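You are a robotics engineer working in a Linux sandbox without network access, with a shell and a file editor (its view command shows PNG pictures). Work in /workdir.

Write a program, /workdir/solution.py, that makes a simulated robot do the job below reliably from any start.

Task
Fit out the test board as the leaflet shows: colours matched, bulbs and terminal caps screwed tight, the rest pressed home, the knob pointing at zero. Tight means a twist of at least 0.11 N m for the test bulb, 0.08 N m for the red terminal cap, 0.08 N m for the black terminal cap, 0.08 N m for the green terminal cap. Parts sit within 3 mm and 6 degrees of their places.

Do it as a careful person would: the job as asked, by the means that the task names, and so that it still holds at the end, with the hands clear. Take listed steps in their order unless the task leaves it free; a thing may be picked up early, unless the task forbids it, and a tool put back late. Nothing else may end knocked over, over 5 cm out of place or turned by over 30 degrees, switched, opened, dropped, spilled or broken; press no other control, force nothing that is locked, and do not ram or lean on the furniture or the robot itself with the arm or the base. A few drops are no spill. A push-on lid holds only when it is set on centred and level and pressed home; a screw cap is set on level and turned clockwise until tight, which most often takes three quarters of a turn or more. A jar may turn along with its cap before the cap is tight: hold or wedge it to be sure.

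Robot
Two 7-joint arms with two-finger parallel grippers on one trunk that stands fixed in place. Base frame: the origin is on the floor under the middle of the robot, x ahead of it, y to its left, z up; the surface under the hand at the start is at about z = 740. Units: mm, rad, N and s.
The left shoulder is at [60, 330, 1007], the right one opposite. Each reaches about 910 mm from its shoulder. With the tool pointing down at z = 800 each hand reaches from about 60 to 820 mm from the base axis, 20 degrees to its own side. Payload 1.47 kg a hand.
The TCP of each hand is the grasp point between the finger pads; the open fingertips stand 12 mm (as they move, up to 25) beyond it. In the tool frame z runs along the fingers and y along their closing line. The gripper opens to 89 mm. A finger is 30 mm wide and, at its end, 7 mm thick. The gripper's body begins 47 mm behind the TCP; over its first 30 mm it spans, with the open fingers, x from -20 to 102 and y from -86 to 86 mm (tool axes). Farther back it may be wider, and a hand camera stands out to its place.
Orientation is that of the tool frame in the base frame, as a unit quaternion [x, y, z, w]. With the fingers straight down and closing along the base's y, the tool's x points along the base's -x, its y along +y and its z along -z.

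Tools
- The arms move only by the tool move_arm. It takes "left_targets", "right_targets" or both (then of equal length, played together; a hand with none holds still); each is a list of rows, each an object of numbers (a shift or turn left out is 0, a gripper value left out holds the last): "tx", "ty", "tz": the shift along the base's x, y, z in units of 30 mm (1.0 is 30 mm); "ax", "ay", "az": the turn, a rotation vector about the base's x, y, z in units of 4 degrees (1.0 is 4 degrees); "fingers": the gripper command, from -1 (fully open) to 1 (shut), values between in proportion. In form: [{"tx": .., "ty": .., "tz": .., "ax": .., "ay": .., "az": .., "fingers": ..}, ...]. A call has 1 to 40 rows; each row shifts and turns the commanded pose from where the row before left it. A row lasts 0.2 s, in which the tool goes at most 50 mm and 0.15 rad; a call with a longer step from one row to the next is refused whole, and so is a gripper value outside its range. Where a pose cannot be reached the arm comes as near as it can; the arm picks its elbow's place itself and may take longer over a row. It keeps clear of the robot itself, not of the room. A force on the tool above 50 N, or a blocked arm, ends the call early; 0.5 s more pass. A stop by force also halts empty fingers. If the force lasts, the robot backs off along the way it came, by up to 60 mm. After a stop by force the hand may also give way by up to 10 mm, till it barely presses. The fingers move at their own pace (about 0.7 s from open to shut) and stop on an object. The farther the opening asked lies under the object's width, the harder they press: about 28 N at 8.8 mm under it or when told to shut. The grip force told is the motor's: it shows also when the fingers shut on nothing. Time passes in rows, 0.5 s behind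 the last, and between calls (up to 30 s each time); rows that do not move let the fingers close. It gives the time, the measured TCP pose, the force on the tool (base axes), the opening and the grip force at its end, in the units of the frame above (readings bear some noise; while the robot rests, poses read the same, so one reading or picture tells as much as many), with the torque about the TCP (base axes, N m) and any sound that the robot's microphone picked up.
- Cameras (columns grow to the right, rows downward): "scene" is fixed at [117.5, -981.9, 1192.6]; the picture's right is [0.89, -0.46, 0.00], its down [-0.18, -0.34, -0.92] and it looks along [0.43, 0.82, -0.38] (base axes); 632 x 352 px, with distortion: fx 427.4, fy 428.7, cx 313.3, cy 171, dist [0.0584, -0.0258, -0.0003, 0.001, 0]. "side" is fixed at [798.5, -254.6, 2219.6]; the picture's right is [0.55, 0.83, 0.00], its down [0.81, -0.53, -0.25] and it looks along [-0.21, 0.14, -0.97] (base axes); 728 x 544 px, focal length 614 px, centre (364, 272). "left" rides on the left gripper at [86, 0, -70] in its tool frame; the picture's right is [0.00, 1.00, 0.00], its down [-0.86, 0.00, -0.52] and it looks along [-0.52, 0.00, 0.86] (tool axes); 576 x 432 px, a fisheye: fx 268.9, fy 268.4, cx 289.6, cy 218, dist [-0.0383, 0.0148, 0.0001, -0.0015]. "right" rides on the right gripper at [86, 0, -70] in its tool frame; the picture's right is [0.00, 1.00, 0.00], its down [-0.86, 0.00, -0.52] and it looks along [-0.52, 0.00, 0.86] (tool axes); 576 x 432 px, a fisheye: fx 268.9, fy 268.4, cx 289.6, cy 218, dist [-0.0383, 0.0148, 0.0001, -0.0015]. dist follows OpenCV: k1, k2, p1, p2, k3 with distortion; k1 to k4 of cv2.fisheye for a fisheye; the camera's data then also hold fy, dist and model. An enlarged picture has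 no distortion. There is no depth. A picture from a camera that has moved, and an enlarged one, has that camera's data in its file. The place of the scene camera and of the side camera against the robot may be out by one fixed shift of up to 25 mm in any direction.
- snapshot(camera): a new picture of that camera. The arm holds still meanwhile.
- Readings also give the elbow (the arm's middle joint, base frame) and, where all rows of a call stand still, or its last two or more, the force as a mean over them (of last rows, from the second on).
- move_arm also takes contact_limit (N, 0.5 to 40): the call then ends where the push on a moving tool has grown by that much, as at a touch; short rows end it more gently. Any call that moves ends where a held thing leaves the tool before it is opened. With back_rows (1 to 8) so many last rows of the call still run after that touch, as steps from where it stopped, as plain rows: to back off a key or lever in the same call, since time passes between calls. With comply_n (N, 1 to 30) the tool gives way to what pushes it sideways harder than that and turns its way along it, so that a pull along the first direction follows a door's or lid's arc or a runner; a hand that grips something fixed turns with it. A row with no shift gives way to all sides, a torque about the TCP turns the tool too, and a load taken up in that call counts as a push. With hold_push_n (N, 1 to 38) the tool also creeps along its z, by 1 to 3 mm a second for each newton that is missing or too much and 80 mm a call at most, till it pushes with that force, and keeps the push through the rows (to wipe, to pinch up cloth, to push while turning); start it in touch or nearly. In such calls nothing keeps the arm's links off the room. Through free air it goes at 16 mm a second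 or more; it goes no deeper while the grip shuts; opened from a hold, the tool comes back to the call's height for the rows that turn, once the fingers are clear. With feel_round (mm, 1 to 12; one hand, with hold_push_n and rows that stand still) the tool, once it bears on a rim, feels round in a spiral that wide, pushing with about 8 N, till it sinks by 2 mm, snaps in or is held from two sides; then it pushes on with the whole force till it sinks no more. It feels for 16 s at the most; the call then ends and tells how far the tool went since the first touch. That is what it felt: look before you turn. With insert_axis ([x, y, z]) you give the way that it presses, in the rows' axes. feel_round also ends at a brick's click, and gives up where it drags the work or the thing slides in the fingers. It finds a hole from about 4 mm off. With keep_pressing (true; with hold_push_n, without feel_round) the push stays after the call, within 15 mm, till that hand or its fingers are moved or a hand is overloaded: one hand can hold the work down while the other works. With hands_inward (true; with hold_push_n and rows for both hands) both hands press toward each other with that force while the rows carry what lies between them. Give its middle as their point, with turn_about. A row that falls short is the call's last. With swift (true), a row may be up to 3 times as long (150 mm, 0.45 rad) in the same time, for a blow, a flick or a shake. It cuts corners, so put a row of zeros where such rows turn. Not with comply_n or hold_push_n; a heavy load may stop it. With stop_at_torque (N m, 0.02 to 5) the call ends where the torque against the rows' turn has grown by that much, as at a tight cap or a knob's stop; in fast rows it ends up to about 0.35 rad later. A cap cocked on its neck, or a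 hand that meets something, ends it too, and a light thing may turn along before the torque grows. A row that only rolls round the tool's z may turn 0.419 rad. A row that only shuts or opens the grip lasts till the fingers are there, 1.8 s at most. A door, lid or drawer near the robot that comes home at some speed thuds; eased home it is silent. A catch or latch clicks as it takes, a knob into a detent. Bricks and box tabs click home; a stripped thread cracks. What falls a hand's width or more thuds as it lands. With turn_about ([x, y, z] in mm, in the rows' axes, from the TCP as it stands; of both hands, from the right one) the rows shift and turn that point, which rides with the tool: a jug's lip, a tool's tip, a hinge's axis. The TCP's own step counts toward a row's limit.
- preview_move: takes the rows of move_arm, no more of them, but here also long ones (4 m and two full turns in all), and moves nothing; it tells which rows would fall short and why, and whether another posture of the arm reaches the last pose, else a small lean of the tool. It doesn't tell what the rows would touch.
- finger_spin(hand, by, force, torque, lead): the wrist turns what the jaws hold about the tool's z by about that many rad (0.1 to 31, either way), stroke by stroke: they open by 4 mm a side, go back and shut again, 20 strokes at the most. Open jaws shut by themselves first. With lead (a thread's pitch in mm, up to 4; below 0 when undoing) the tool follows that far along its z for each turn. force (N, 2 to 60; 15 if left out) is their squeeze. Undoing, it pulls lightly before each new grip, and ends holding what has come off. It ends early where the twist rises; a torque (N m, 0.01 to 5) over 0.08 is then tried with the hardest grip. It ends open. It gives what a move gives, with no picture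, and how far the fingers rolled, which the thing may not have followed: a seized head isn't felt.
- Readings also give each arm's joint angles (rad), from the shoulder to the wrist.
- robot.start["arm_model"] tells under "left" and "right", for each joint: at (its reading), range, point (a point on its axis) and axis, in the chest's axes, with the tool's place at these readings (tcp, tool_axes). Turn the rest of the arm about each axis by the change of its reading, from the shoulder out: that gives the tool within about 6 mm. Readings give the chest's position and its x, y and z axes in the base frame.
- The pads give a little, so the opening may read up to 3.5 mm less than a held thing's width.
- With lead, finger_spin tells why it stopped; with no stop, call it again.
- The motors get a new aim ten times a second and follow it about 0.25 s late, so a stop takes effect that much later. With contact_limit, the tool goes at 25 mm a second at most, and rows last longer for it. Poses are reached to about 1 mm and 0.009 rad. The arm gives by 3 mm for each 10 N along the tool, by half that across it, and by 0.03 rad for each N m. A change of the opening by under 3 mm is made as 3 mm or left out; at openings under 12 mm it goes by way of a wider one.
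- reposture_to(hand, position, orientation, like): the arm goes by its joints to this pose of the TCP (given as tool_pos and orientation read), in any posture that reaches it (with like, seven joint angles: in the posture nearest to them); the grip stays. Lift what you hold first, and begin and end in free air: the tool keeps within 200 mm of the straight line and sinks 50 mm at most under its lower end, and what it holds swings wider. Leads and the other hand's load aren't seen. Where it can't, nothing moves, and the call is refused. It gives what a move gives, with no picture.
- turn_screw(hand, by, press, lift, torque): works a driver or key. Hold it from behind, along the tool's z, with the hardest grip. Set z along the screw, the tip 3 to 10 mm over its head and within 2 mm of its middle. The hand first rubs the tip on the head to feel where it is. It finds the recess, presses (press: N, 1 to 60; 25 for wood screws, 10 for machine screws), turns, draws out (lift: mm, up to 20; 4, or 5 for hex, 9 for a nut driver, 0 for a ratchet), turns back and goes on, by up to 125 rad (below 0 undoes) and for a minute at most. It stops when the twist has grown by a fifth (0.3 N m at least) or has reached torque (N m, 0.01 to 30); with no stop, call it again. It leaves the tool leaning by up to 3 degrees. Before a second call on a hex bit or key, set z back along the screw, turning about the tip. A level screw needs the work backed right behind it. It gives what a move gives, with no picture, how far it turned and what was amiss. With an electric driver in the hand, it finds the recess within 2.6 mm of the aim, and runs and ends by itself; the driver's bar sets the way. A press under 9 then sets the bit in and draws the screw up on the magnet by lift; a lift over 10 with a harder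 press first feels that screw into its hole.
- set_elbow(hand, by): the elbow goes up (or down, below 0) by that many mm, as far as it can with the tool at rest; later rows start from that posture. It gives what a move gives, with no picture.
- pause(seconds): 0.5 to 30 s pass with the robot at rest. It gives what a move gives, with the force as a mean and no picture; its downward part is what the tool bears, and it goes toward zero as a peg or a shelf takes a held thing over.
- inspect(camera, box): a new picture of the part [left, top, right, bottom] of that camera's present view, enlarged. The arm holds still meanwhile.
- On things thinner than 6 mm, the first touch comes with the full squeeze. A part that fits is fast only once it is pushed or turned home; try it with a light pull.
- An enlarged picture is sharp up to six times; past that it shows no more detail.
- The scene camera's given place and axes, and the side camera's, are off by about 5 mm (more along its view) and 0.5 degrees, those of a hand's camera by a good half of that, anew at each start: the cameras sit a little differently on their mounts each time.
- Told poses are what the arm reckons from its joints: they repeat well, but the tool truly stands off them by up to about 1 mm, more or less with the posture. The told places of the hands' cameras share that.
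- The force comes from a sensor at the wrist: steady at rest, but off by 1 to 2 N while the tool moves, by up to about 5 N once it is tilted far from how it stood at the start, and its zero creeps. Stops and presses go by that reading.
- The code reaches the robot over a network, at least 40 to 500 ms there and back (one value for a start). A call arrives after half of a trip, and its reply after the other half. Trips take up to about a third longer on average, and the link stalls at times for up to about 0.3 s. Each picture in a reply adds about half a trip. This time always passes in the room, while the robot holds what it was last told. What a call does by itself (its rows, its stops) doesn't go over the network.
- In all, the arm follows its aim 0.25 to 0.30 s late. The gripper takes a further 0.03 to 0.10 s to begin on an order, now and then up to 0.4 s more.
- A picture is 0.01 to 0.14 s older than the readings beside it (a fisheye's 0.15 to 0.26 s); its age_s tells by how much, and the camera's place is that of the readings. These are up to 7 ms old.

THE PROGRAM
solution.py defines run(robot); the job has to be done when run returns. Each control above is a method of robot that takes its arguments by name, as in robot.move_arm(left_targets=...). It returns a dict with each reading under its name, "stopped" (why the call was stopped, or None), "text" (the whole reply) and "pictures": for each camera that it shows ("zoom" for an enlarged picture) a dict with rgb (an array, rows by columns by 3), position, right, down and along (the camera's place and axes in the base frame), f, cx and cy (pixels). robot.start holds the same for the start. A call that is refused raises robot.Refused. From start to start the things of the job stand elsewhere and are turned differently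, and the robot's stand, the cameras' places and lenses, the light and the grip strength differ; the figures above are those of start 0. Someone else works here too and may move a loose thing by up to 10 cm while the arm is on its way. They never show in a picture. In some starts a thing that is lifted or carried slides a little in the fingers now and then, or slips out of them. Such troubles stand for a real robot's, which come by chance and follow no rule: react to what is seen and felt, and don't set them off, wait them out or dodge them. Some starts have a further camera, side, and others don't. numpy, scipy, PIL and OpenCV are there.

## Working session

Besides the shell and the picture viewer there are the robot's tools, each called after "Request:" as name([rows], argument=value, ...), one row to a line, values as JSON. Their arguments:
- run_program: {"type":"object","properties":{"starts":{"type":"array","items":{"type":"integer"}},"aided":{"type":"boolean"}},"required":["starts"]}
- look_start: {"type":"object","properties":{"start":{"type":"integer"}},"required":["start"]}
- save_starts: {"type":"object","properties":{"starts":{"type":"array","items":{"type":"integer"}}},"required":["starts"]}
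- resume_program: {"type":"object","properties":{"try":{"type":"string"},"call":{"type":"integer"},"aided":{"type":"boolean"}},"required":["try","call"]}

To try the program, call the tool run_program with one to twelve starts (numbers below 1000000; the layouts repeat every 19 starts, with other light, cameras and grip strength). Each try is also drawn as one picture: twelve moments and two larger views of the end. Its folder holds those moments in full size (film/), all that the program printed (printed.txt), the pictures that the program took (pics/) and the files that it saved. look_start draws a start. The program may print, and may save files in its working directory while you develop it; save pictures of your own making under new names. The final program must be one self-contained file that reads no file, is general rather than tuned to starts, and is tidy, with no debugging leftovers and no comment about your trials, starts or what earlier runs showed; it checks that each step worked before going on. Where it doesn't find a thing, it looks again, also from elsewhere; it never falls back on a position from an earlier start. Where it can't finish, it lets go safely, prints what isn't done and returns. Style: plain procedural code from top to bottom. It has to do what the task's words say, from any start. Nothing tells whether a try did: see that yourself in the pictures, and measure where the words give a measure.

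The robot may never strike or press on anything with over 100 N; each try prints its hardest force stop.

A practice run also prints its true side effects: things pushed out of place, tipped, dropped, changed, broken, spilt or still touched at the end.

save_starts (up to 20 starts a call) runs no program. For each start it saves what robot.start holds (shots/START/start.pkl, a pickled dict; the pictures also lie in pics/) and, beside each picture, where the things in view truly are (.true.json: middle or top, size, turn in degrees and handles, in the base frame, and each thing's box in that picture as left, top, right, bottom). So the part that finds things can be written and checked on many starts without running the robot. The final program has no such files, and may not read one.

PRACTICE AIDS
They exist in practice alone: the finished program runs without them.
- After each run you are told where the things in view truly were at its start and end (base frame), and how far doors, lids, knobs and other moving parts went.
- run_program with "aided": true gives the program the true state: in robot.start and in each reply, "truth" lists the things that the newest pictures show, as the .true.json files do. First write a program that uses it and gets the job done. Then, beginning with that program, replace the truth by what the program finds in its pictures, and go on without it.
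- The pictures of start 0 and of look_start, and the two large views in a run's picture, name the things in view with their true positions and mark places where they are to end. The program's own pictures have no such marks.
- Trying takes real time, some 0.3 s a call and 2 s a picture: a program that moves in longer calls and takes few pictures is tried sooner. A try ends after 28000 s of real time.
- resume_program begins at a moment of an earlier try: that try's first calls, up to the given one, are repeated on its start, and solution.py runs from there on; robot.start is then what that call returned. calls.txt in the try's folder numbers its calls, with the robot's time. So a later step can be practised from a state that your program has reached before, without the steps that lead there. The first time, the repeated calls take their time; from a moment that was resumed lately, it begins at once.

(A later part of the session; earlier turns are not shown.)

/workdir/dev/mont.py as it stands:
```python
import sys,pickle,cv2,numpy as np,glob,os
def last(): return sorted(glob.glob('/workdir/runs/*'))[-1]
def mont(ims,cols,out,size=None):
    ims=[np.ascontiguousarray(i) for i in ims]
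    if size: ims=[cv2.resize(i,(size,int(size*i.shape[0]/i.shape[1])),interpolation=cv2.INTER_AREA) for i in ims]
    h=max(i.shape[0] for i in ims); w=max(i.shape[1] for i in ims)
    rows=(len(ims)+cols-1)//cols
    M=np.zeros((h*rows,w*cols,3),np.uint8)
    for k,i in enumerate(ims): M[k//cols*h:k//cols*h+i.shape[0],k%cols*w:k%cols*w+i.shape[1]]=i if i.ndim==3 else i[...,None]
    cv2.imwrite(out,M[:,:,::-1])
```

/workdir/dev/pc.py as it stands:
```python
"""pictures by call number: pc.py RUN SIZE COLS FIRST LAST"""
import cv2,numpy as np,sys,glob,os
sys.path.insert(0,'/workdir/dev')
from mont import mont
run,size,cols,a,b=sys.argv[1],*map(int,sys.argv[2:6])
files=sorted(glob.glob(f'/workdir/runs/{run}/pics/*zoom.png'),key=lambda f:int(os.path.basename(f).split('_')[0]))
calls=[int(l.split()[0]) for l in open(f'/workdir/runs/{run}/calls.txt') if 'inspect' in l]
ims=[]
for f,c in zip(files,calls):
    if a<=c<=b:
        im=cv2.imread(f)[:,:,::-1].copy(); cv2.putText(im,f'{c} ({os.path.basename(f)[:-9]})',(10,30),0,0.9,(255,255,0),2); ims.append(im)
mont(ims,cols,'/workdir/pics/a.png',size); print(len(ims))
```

View /workdir/pics/a.png

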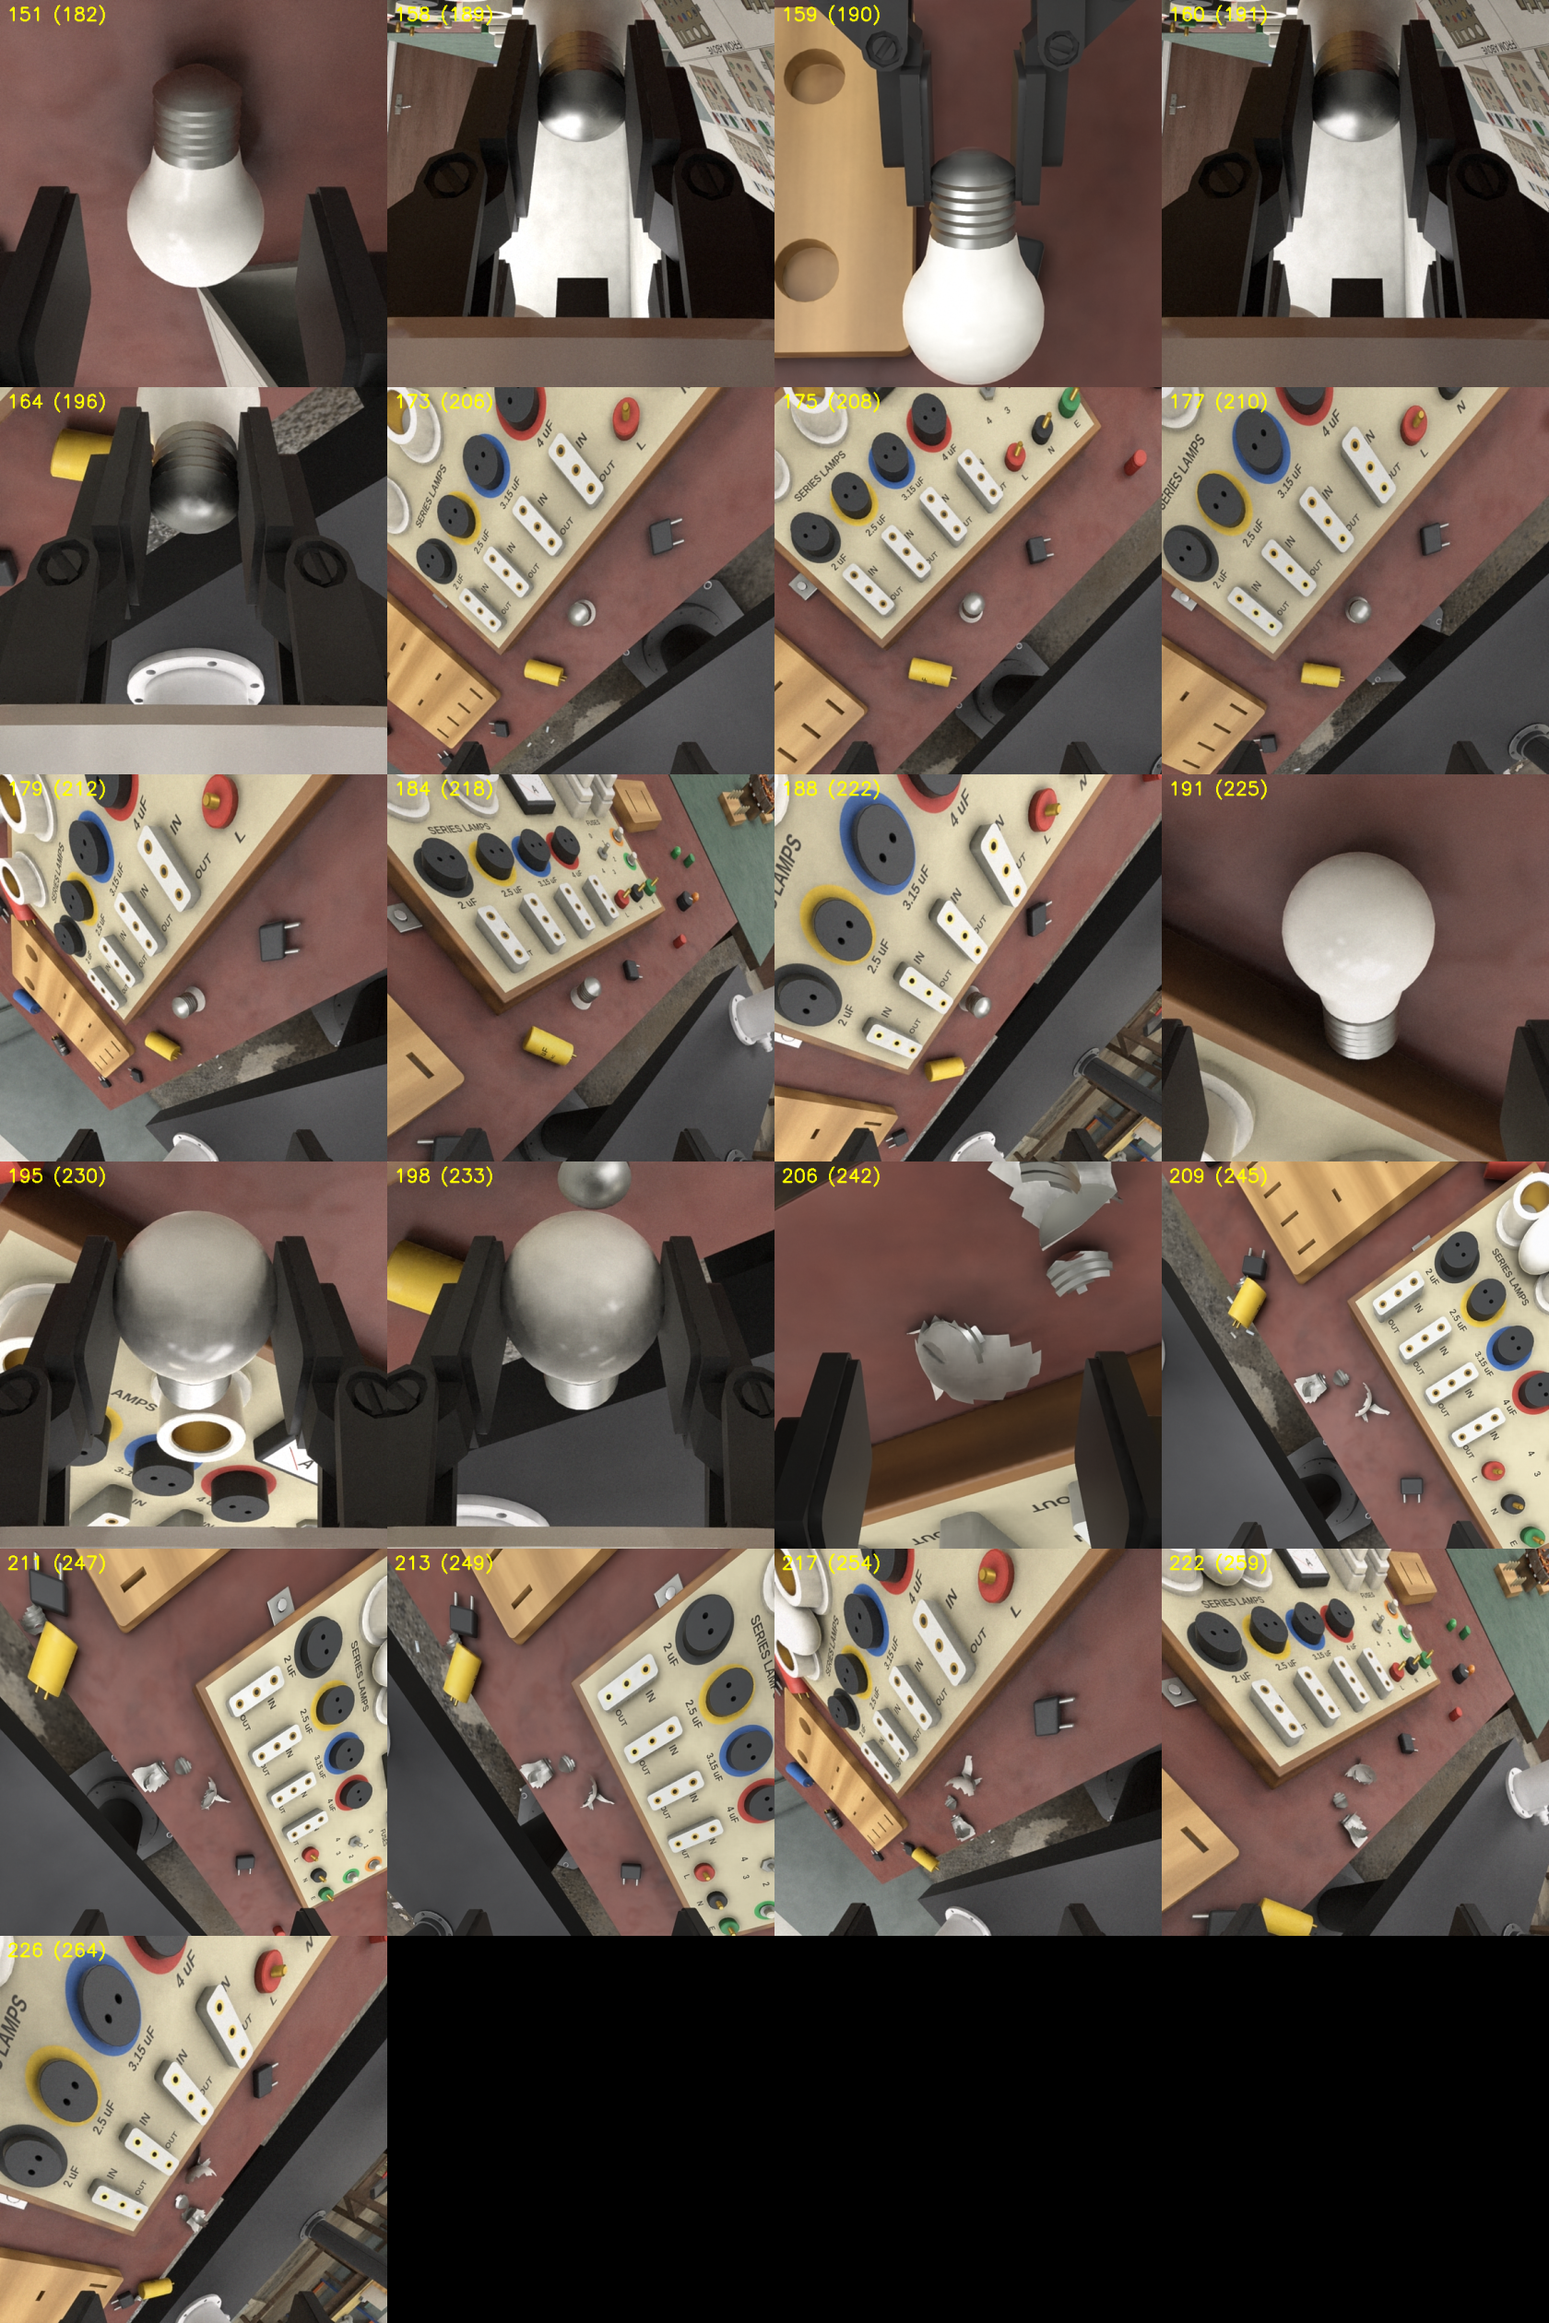

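```bash
cd /workdir && awk '$1>330 && $1<520 {printf "%s:%s:%s ", $1,$2,substr($4,1,4)}' runs/058_start406/calls.txt; echo; cat dev/src/c_motion.py
```

```text
331:744.5:move 332:745.7:move 333:746.9:move 334:748.2:move 335:749.6:move 336:751.2:move 337:752.4:move 338:756.0:move 339:757.6:move 340:761.3:repo 341:763.4:repo 342:766.3:repo 343:766.3:insp 344:768.4:move 345:772.8:move 346:773.9:move 347:775.9:move 348:776.0:insp 349:777.9:move 350:777.9:insp 351:782.1:move 352:783.1:move 353:785.0:move 354:786.4:move 355:786.5:insp 356:791.2:move 357:792.8:move 358:794.8:move 359:796.3:move 360:797.7:move 361:799.8:move 362:799.9:insp 363:801.9:move 364:802.0:insp 365:803.7:move 366:803.7:insp 367:807.4:repo 368:810.0:repo 369:810.1:insp 370:811.8:move 371:814.1:repo 372:814.1:insp 373:816.6:repo 374:816.7:insp 375:818.5:move 376:820.3:move 377:822.5:repo 378:824.5:repo 379:827.1:repo 380:827.2:insp 381:829.9:move 382:829.9:insp 383:832.6:move 384:832.6:insp 385:834.7:move 386:834.8:insp 387:837.5:move 388:837.5:insp 389:840.2:move 390:840.3:insp 391:842.1:repo 392:842.1:insp 393:845.1:move 394:845.2:insp 395:847.9:move 396:847.9:insp 397:850.0:move 398:850.1:insp 399:852.8:move 400:852.8:insp 401:855.5:move 402:855.6:insp 403:857.4:move 404:859.9:repo 405:860.0:insp 406:862.7:move 407:862.7:insp 408:865.4:move 409:865.5:insp 410:867.6:move 411:867.6:insp 412:870.3:move 413:870.4:insp 414:873.0:move 415:873.1:insp 416:874.8:repo 417:874.9:insp 418:877.6:move 419:877.6:insp 420:880.3:move 421:880.4:insp 422:882.5:move 423:882.5:insp 424:885.2:move 425:885.3:insp 426:887.9:move 427:888.0:insp 428:893.3:move 429:895.7:repo 430:895.8:insp 431:898.5:move 432:898.5:insp 433:901.2:move 434:901.3:insp 435:903.3:move 436:903.4:insp 437:906.1:move 438:906.1:insp 439:908.8:move 440:908.9:insp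 441:910.5:repo 442:910.6:insp 443:913.3:move 444:913.3:insp 445:916.0:move 446:916.1:insp 447:918.1:move 448:918.2:insp 449:920.9:move 450:920.9:insp 451:923.6:move 452:923.7:insp 453:925.5:move 454:927.6:repo 455:927.7:insp 456:930.5:move 457:930.5:insp 458:933.2:move 459:933.3:insp 460:935.4:move 461:935.4:insp 462:938.1:move 463:938.2:insp 464:940.8:move 465:940.9:insp 466:942.6:repo 467:942.7:insp 468:945.4:move 469:945.4:insp 470:948.1:move 471:948.2:insp 472:950.3:move 473:950.3:insp 474:953.0:move 475:953.1:insp 476:955.8:move 477:955.8:insp 478:960.6:move 479:962.8:repo 480:962.8:insp 481:965.5:move 482:965.6:insp 483:968.3:move 484:968.3:insp 485:970.4:move 486:970.5:insp 487:973.1:move 488:973.2:insp 489:975.9:move 490:976.0:insp 491:977.6:repo 492:977.7:insp 493:980.3:move 494:980.4:insp 495:983.1:move 496:983.1:insp 497:985.2:move 498:985.3:insp 499:987.9:move 500:988.0:insp 501:990.7:move 502:990.7:insp 503:992.4:move 504:994.9:repo 505:995.0:insp 506:997.6:move 507:997.7:insp 508:1000.7:move 509:1000.8:insp 510:1003.0:move 511:1003.1:insp 512:1005.8:move 513:1005.9:insp 514:1008.5:move 515:1008.6:insp 516:1010.2:repo 517:1010.2:insp 518:1012.9:move 519:1013.0:insp 


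# ---------------------------------------------------------------- keeping clear of things

CELL = 2.0
MAP_CORNER = np.array([0.0, -900])
MAP_SHAPE = (620, 900)
ROOMY = 12  # clearance for travelling
ARM_RADIUS = 70


def cells(points):
    index = ((np.asarray(points)[..., :2] - MAP_CORNER) / CELL).round().astype(int)
    return np.clip(index[..., 0], 0, MAP_SHAPE[0] - 1), np.clip(index[..., 1], 0, MAP_SHAPE[1] - 1)


def redraw(without=(), imagined=()):
    """Renews the map of heights from the fixtures and from the parts that are not in a hand."""
    tops = world.fixtures.copy()
    for part in [*world.parts, *imagined]:
        if part.pose is not None and not any(part is other for other in without):
            points = apply(part.pose, part.kind.points)
            np.maximum.at(tops, cells(points), points[:, 2])
    world.heights = {0: tops}


def heights(margin):
    """The map of heights with every thing grown by a margin; fingers may graze the bare table."""
    if margin not in world.heights:
        size = 2 * int(margin / CELL) + 1
        kernel = cv2.getStructuringElement(cv2.MORPH_ELLIPSE if margin <= ROOMY else cv2.MORPH_RECT, (size, size))
        grown = cv2.dilate(world.heights[0], kernel)
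        world.heights[margin] = grown + margin * ((grown > world.table + 0.5) | (margin >= ROOMY))
    return world.heights[margin]


def free(points, margin):
    return (points[:, 2] > heights(margin)[cells(points)]).all()


def outline(hand, width=None):
    """Points of a hand and of what it holds, in the tool frame."""
    points = hand_points(round(max(opening(hand), 0) if width is None else width))
    part = world.held[hand]
    return points if part is None else np.vstack([points, apply(part.grip[hand], part.kind.points[::4])])


def arm_points(hand, place, q):
    """Points along the middle of an arm, from its foot to its flange."""
    bends = [SHOULDER[hand] - 260 * Z, SHOULDER[hand], *elbow_and_wrist(hand, q), apply(place, -190 * Z)]
    return np.vstack([np.linspace(a, b, 6) for a, b in zip(bends, bends[1:])])


def fits(hand, place, q, points, margin):
    """Whether hand and arm keep off the table's things and off the arm's own foot."""
    arm, hand_in_base = arm_points(hand, place, q), apply(place, points)
    return (free(hand_in_base, margin) and free(arm[12:], ARM_RADIUS)
            and cdist(hand_in_base[::12], arm[:12]).min() > ARM_RADIUS + 25)


def gap_between_arms(first, second):
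    """Each of the two is given as the points of its hand and the points along its arm."""
    return min(cdist(first[0], second[0]).min(), cdist(first[0], second[1]).min() - ARM_RADIUS,
               cdist(first[1], second[0]).min() - ARM_RADIUS, cdist(first[1], second[1]).min() - 2 * ARM_RADIUS)


def limb(hand, place, q, points):
    return apply(place, points[::12]), arm_points(hand, place, q)


# ---------------------------------------------------------------- moving

def call(name, **arguments):
    try:
        reply = getattr(world.robot, name)(**arguments)
    except world.robot.Refused as refusal:
        log("refused", name, refusal)  #DBG
        raise Setback(f"{name} was refused: {refusal}") from None
    if "left_tool_pos" in reply:
        world.readings = reply
    for line in re.findall(r"heard:(.*)", reply["text"]):
        world.sounds += re.findall(r"[a-z]+", line)
    record(name, arguments, reply)  #DBG
    return reply


def tool(hand):
    return pose(Rotation.from_quat(world.readings[hand + "_orientation"]).as_matrix(),
                world.readings[hand + "_tool_pos"])


def joints(hand):
    return np.array(world.readings[hand + "_joint angles"])


def opening(hand):
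    return world.readings[hand + "_width"]


def finger_command(width):
    return float(np.clip(1 - 2 * width / OPEN, -1, 1))


def set_fingers(hand, width):
    call("move_arm", **{hand + "_targets": [{"fingers": finger_command(width)}]})
    return opening(hand)


def between(start, goal, step):
    """Poses on the straight way to a goal, no more than a step or a row's turn apart."""
    distance, angle = apart(start, goal)
    whole = twist(start, goal)
    return [pose(Rotation.from_rotvec(t * whole).as_matrix() @ start[:3, :3], (1 - t) * start[:3, 3] + t * goal[:3, 3])
            for t in np.linspace(0, 1, int(max(distance / step, angle / 7)) + 2)[1:]]


def follow(hand, way, **options):
    """Moves through the poses and lets the arm settle. Returns why it was stopped, or None."""
    rows = [dict(zip(("tx", "ty", "tz", "ax", "ay", "az"),
                     np.r_[(b[:3, 3] - a[:3, 3]) / 30, np.degrees(twist(a, b)) / 4].tolist()))
            for a, b in zip([tool(hand)] + way, way)] + [{}, {}]
    for first in range(0, len(rows), 40):
        stopped = call("move_arm", **{hand + "_targets": rows[first:first + 40]}, **options)["stopped"]
        if stopped:
            return stopped
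    return None


def straight(hand, goal, step=30.0):
    return follow(hand, between(tool(hand), goal, step))


def approach(hand, goal, along, limit=5, slowly=5):
    """Goes to a pose along a direction, the last millimetres slowly, and stops at a touch.

    Returns how far short of the pose it is.
    """
    distance = (goal - tool(hand))[:3, 3] @ along
    lined_up, near = (shift(-back * along) @ goal for back in (max(distance - 15, slowly), slowly))
    way = between(tool(hand), lined_up, 5) + between(lined_up, near, 5) + between(near, goal, 1.3)
    follow(hand, way, contact_limit=limit)
    return (goal - tool(hand))[:3, 3] @ along


def swing(hand, goal, q):
    """Moves by the joints to a pose, in parts if the arm finds no way at once. Returns why it stopped, or None."""
    log("swing", hand, goal[:3, 3], "dq", q - joints(hand))  #DBG
    for parts in (1, 4, 9):
        stops = [(tool_at(hand, stop), stop) for stop in np.linspace(joints(hand), q, parts + 1)[1:-1]]
        with suppress(Setback):
            for place, like in stops + [(goal, q)]:
                stopped = call("reposture_to", hand=hand, position=place[:3, 3].tolist(), like=like.tolist(),
                               orientation=Rotation.from_matrix(place[:3, :3]).as_quat().tolist())["stopped"]
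                if stopped:
                    return stopped
            return None
    return "no way was found"


def passable(hand, way, margin):
    """Whether a hand can pass through these poses and postures while the other holds still.

    With no margin given, only the other arm is in question, as on the way straight up.
    """
    points, other = outline(hand), OTHER[hand]
    still = limb(other, tool(other), joints(other), outline(other))
    least_gap = min(35, gap_between_arms(limb(hand, tool(hand), joints(hand), points), still) - 3)
    return (all(margin is None or fits(hand, place, q, points, margin) for place, q in way)
            and all(gap_between_arms(limb(hand, place, q, points), still) > least_gap for place, q in way))


def can_slide(hand, start, goal, margin):
    """Whether the straight way is clear; start and goal are a pose and its posture each."""
    way = between(start[0], goal[0], 15)
    return passable(hand, list(zip(way, np.linspace(start[1], goal[1], len(way) + 1)[1:])), margin)


def can_swing(hand, start, goal):
    """Whether the even move of all joints is clear, and keeps so near the line that the arm will take it."""
    count = int((np.abs(goal[1] - start[1]) * [700, 700, 700, 600, 300, 300, 130]).max() / 20) + 3
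    way = [(tool_at(hand, q), q) for q in np.linspace(start[1], goal[1], count)]
    track = np.array([place[:3, 3] for place, _ in way])
    return (np.linalg.norm(track - np.linspace(track[0], track[-1], count), axis=1).max() < 160
            and track[:, 2].min() > track[[0, -1], 2].min() - 30 and passable(hand, way, ROOMY))


def raised(hand, stop, level):
    """A pose and its posture lifted to a level, and drawn toward the shoulder if the arm needs that."""
    place, q = stop
    inward = unit((SHOULDER[hand] - place[:3, 3]) * [1, 1, 0])
    for back in (0, 30, 70, 120) if level > place[2, 3] + 5 else ():
        lifted = shift((level - place[2, 3]) * Z + back * inward) @ place
        lifted_q = posture(hand, lifted, q)
        if lifted_q is not None:
            return lifted, lifted_q
    return stop


def detours(hand, start, goal):
    """Yields lists of stops between two others: none, one midway on the line or by the joints, one by the shoulder."""
    yield []
    q = (start[1] + goal[1]) / 2
    on_line = pose(tool_at(hand, q)[:3, :3], (start[0][:3, 3] + goal[0][:3, 3]) / 2)
    for place, near in ((on_line, q), (beside_shoulder(hand, 35), None), (beside_shoulder(hand, 0), None)):
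        if posture(hand, place, near) is not None:
            yield [(place, posture(hand, place, near))]
    yield [(tool_at(hand, q), q)]


def next_leg(hand, goal):
    """The first leg of a clear way to a goal: the pose, and the posture if it is to go by the joints.

    Short ways go straight. Others go up, across by the joints, perhaps by way of a further stop, and down.
    """
    here, ideal = (tool(hand), joints(hand)), posture(hand, tool(hand), joints(hand))
    end = goal, posture(hand, goal, here[1])
    short = (end[1] is not None and apart(here[0], goal)[1] < 30 and np.linalg.norm((goal - here[0])[:2, 3]) < 260
             and can_slide(hand, here, end, ROOMY if np.linalg.norm((goal - here[0])[:2, 3]) > 40 else 2))
    if short and (ideal is None or np.abs(ideal - here[1]).max() < 0.7 or not free(apply(here[0], outline(hand)), 40)):
        return goal, None
    end = goal, posture(hand, goal)
    ways = []
    for rise in (0, 150, 200, 250, 300) if end[1] is not None else ():
        up, over = (raised(hand, stop, world.table + rise) for stop in (here, end))
        ways += [(number, rise, up, stops + [over]) for number, stops in enumerate(detours(hand, up, over))]
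    for _, _, up, stops in sorted(ways, key=lambda way: way[:2]):
        if (all(can_swing(hand, a, b) for a, b in zip([up] + stops, stops))
                and can_slide(hand, stops[-1], end, 2) and can_slide(hand, here, up, None)):
            if close(here[0], stops[-1][0], 5, 3) and np.abs(here[1] - stops[-1][1]).max() < 0.7:
                return goal, None
            return stops[0] if up is here else (up[0], None)
    return (goal, None) if short else None


def way_out(hand):
    """A straight leg toward its own side for a hand that is hemmed in, or None."""
    here = tool(hand), joints(hand)
    for aside, rise, back in product((150, 60, 0), (40, 0), (0, 60)):
        goal = shift([-back, SIDE[hand] * aside, rise]) @ here[0]
        q = posture(hand, goal, here[1])
        if aside + rise + back and q is not None and can_slide(hand, here, (goal, q), 2):
            return goal, None
    return None


def clear_leg(hand, goal):
    """The next leg toward a goal. Where there is none, the hands first go back to where they rest."""
    if goal is REST[hand]:
        return next_leg(hand, goal) or way_out(hand)
    leg = next_leg(hand, goal)
    for idle in (OTHER[hand], hand, OTHER[hand]):
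        if leg is None and (idle == hand or world.held[idle] is None) and not resting(idle):
            with suppress(Setback):
                rest(idle)
            leg = next_leg(hand, goal)
    return leg


def travel(hand, goal, width=None):
    """Takes a hand through free air to a goal."""
    if width is not None and abs(opening(hand) - width) > 2:
        set_fingers(hand, width)
    misses = 0
    for _ in range(8):
        leg = clear_leg(hand, goal)
        if leg is None:
            raise Setback("there is no clear way for the " + hand + " hand")
        if straight(hand, leg[0]) if leg[1] is None else swing(hand, *leg):
            raise Setback("the " + hand + " hand was stopped on its way")
        if close(tool(hand), goal, 3, 1.5):
            return
        misses += not close(tool(hand), leg[0], 3, 1.5)
        if misses > 1:
            break
    raise Setback("the " + hand + " hand did not get there")


def beside_shoulder(hand, bearing):
    outward = heading(SIDE[hand] * bearing)
    return frame(outward, -Z, SHOULDER[hand] + 370 * outward)


REST = {hand: beside_shoulder(hand, 35) for hand in HANDS}
RESTING_LIMB = {hand: limb(hand, REST[hand], posture(hand, REST[hand]), hand_points(round(OPEN))) for hand in HANDS}


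def resting(hand):
    return apart(tool(hand), REST[hand])[0] < 20


def rest(hand):
    if not resting(hand):
        travel(hand, REST[hand])
```

```bash
cd /workdir && cat dev/dbg.py; ls dev
```

```text
import pickle, traceback, time, os
np.set_printoptions(precision=2, suppress=True, linewidth=200)
DBG = SimpleNamespace(file=None, views=[], calls=0, events=[])


def log(*words):
    if DBG.file is None:
        DBG.file = open("log.txt" if os.path.basename(os.getcwd()) != "workdir" else "/tmp/log.txt", "w", buffering=1)
    t = getattr(world, "readings", {}).get("time", 0)
    print(f"[{DBG.calls} {t:.0f}]", *[f"{w:.2f}" if isinstance(w, float) else w for w in words], file=DBG.file)


def record(name, arguments, reply):
    DBG.calls += 1
    extra = " | ".join(l for l in reply["text"].split("\n") if not l.startswith(("left_", "right_", "chest", "time", "left joints", "right joints", "stops so far")))
    if name != "inspect" and (extra.strip() or name not in ("move_arm", "reposture_to") or len(arguments) > 1 and name == "move_arm"):
        hand = arguments.get("hand") or ("left" if "left_targets" in arguments else "right")
        log("   >", name, hand, {k: v for k, v in arguments.items() if "targets" not in k and k not in ("hand", "like", "position", "orientation", "insert_axis")}, tool(hand)[:3, 3], "F", reply.get(hand + "_ft_force"),
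            "w", opening(hand), extra.replace("; the commanded pose now lies on the row's line, as far along as the tool got", "")[:260])


def record_view(view):
    view.call = DBG.calls
    view.number = len(DBG.views)
    DBG.views.append(SimpleNamespace(**{k: v for k, v in vars(view).items() if k != "rgb"}))


plain_photo = photo


def photo(*arguments):
    view = plain_photo(*arguments)
    record_view(view)
    return view


def event(name, **data):
    with open("events.pkl" if os.path.basename(os.getcwd()) != "workdir" else "/tmp/events.pkl", "ab") as f:
        pickle.dump(dict(name=name, call=DBG.calls, **data), f)


job = run


def run(robot):
    try:
        job(robot)
    except Exception:
        log(traceback.format_exc())
        print(traceback.format_exc()[-600:])
    pickle.dump(dict(views=DBG.views, mount=world.mount, mount_error=world.mount_error), open("views.pkl", "wb"))
    print("cpu", round(time.process_time()))
at.py
ba.py
boretest.py
build.py
cal0.pkl
cam0.py
capfit.py
data.py
dbg.py
dbg_leg.py
dropres.py
drops.py
dry.py
dryall.sh
e1.py
e10.py
e11.py
e2.py
e20.py
e21.py
e3.py
e4.py
e5.py
e6.py
e7.py
e8.py
e9.py
endlook.py
ends.py
ends2.py
ev.py
evalall.sh
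evaldet.py
evaldrop.py
evalplan.py
fake.py
final_041.py
final_050.py
final_057.py
kin.py
lenstest.py
lg.sh
lint.py
mont.py
pc.py
pinset.py
pintest.py
pm.py
raw.py
scene0.pkl
scene1.pkl
scene10.pkl
scene11.pkl
scene12.pkl
scene13.pkl
scene14.pkl
scene15.pkl
scene16.pkl
scene17.pkl
scene18.pkl
scene2.pkl
scene3.pkl
scene4.pkl
scene5.pkl
scene6.pkl
scene7.pkl
scene8.pkl
scene9.pkl
shapefit.py
show.py
side.py
sk.py
slips.py
smallset.py
smalltest.py
src
src_016
src_022
src_025
src_031
src_034
src_039
src_040
src_041
src_043
src_048
src_049
src_050
src_056
src_057
st.py
stack.py
sub.py
synth.py
t1.py
t2.py
t3.py
t4.py
t5.py
t6.py
t7.py
topview.py
x0.py
x1.py
```

```bash
cd /workdir && python3 dev/pc.py 058_start406 400 4 340 374; cat dev/dropres.py; cat dev/e21.py; cat dev/lg.sh
```

```text
10
import glob,re,sys,collections
tab=collections.defaultdict(list)
for f in sorted(glob.glob(f'/workdir/runs/{sys.argv[1]}_*/log.txt')):
    L=open(f).read().split('\n'); out=[]
    for i,l in enumerate(L):
        m=re.search(r'^\[(\d+) \d+\] DROP (\d) (.*) \| (-?\d+) (\d)',l)
        if not m: continue
        name=m.group(3)
        j=next(k for k in range(i,len(L)) if 'RESULT' in L[k])
        p=next((k for k in range(i,j) if re.search(r' (PICK|DRAG) ',L[k])),j)
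        fo=[L[k] for k in range(i,p) if 'found' in L[k] and name in L[k]]
        where='-'
        if fo:
            v=[float(x) for x in re.search(r'found[^\[]*\[([^\]]*)\]',fo[-1]).group(1).split()]
            where='T' if v[2]<762 else 'B'
        sb=sum('SETBACK' in L[k] for k in range(i,j))-1
        ok=L[j].endswith('True')
        out.append(f"{m.group(1)}:v{m.group(2)}{name[:4]}@{m.group(4)}{where}{sb or ''}{'' if ok else '!FAIL'}")
        tab[m.group(2)].append(where)
    print(f.split('/')[-2][9:],' '.join(out))
for v in sorted(tab): print(v,collections.Counter(tab[v]))
plain_setting_hands = setting_hands


def setting_hands(kind):
    hands = plain_setting_hands(kind)
    far = {h: 0 for h in hands if np.linalg.norm(next_seat(kind)[:2, 3] - SHOULDER[h][:2]) > 703}
    return far if far and kind.family in ("fuse", "bulb") else hands
#!/bin/bash
grep -vE "swing|maybe|leaning|found|stock|true_up" $1/log.txt | sed -e 's/stopped in row [0-9]* ([a-z]* hand): //; s/the force on the tool changed by as much as was asked/TOUCH/; s/; the commanded pose is now the measured one//; s/it sank and bears again, or is held from two sides/SANK/; s/the [a-z]* tool went since the first touch/went/; s/> move_arm//; s/.contact_limit.: /cl/; s/.hold_push_n.: /push/; s/.feel_round.: /feel/; s/stops so far: [0-9]*, the hardest at [0-9]* N//; s/  */ /g' | cut -c1-200
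```

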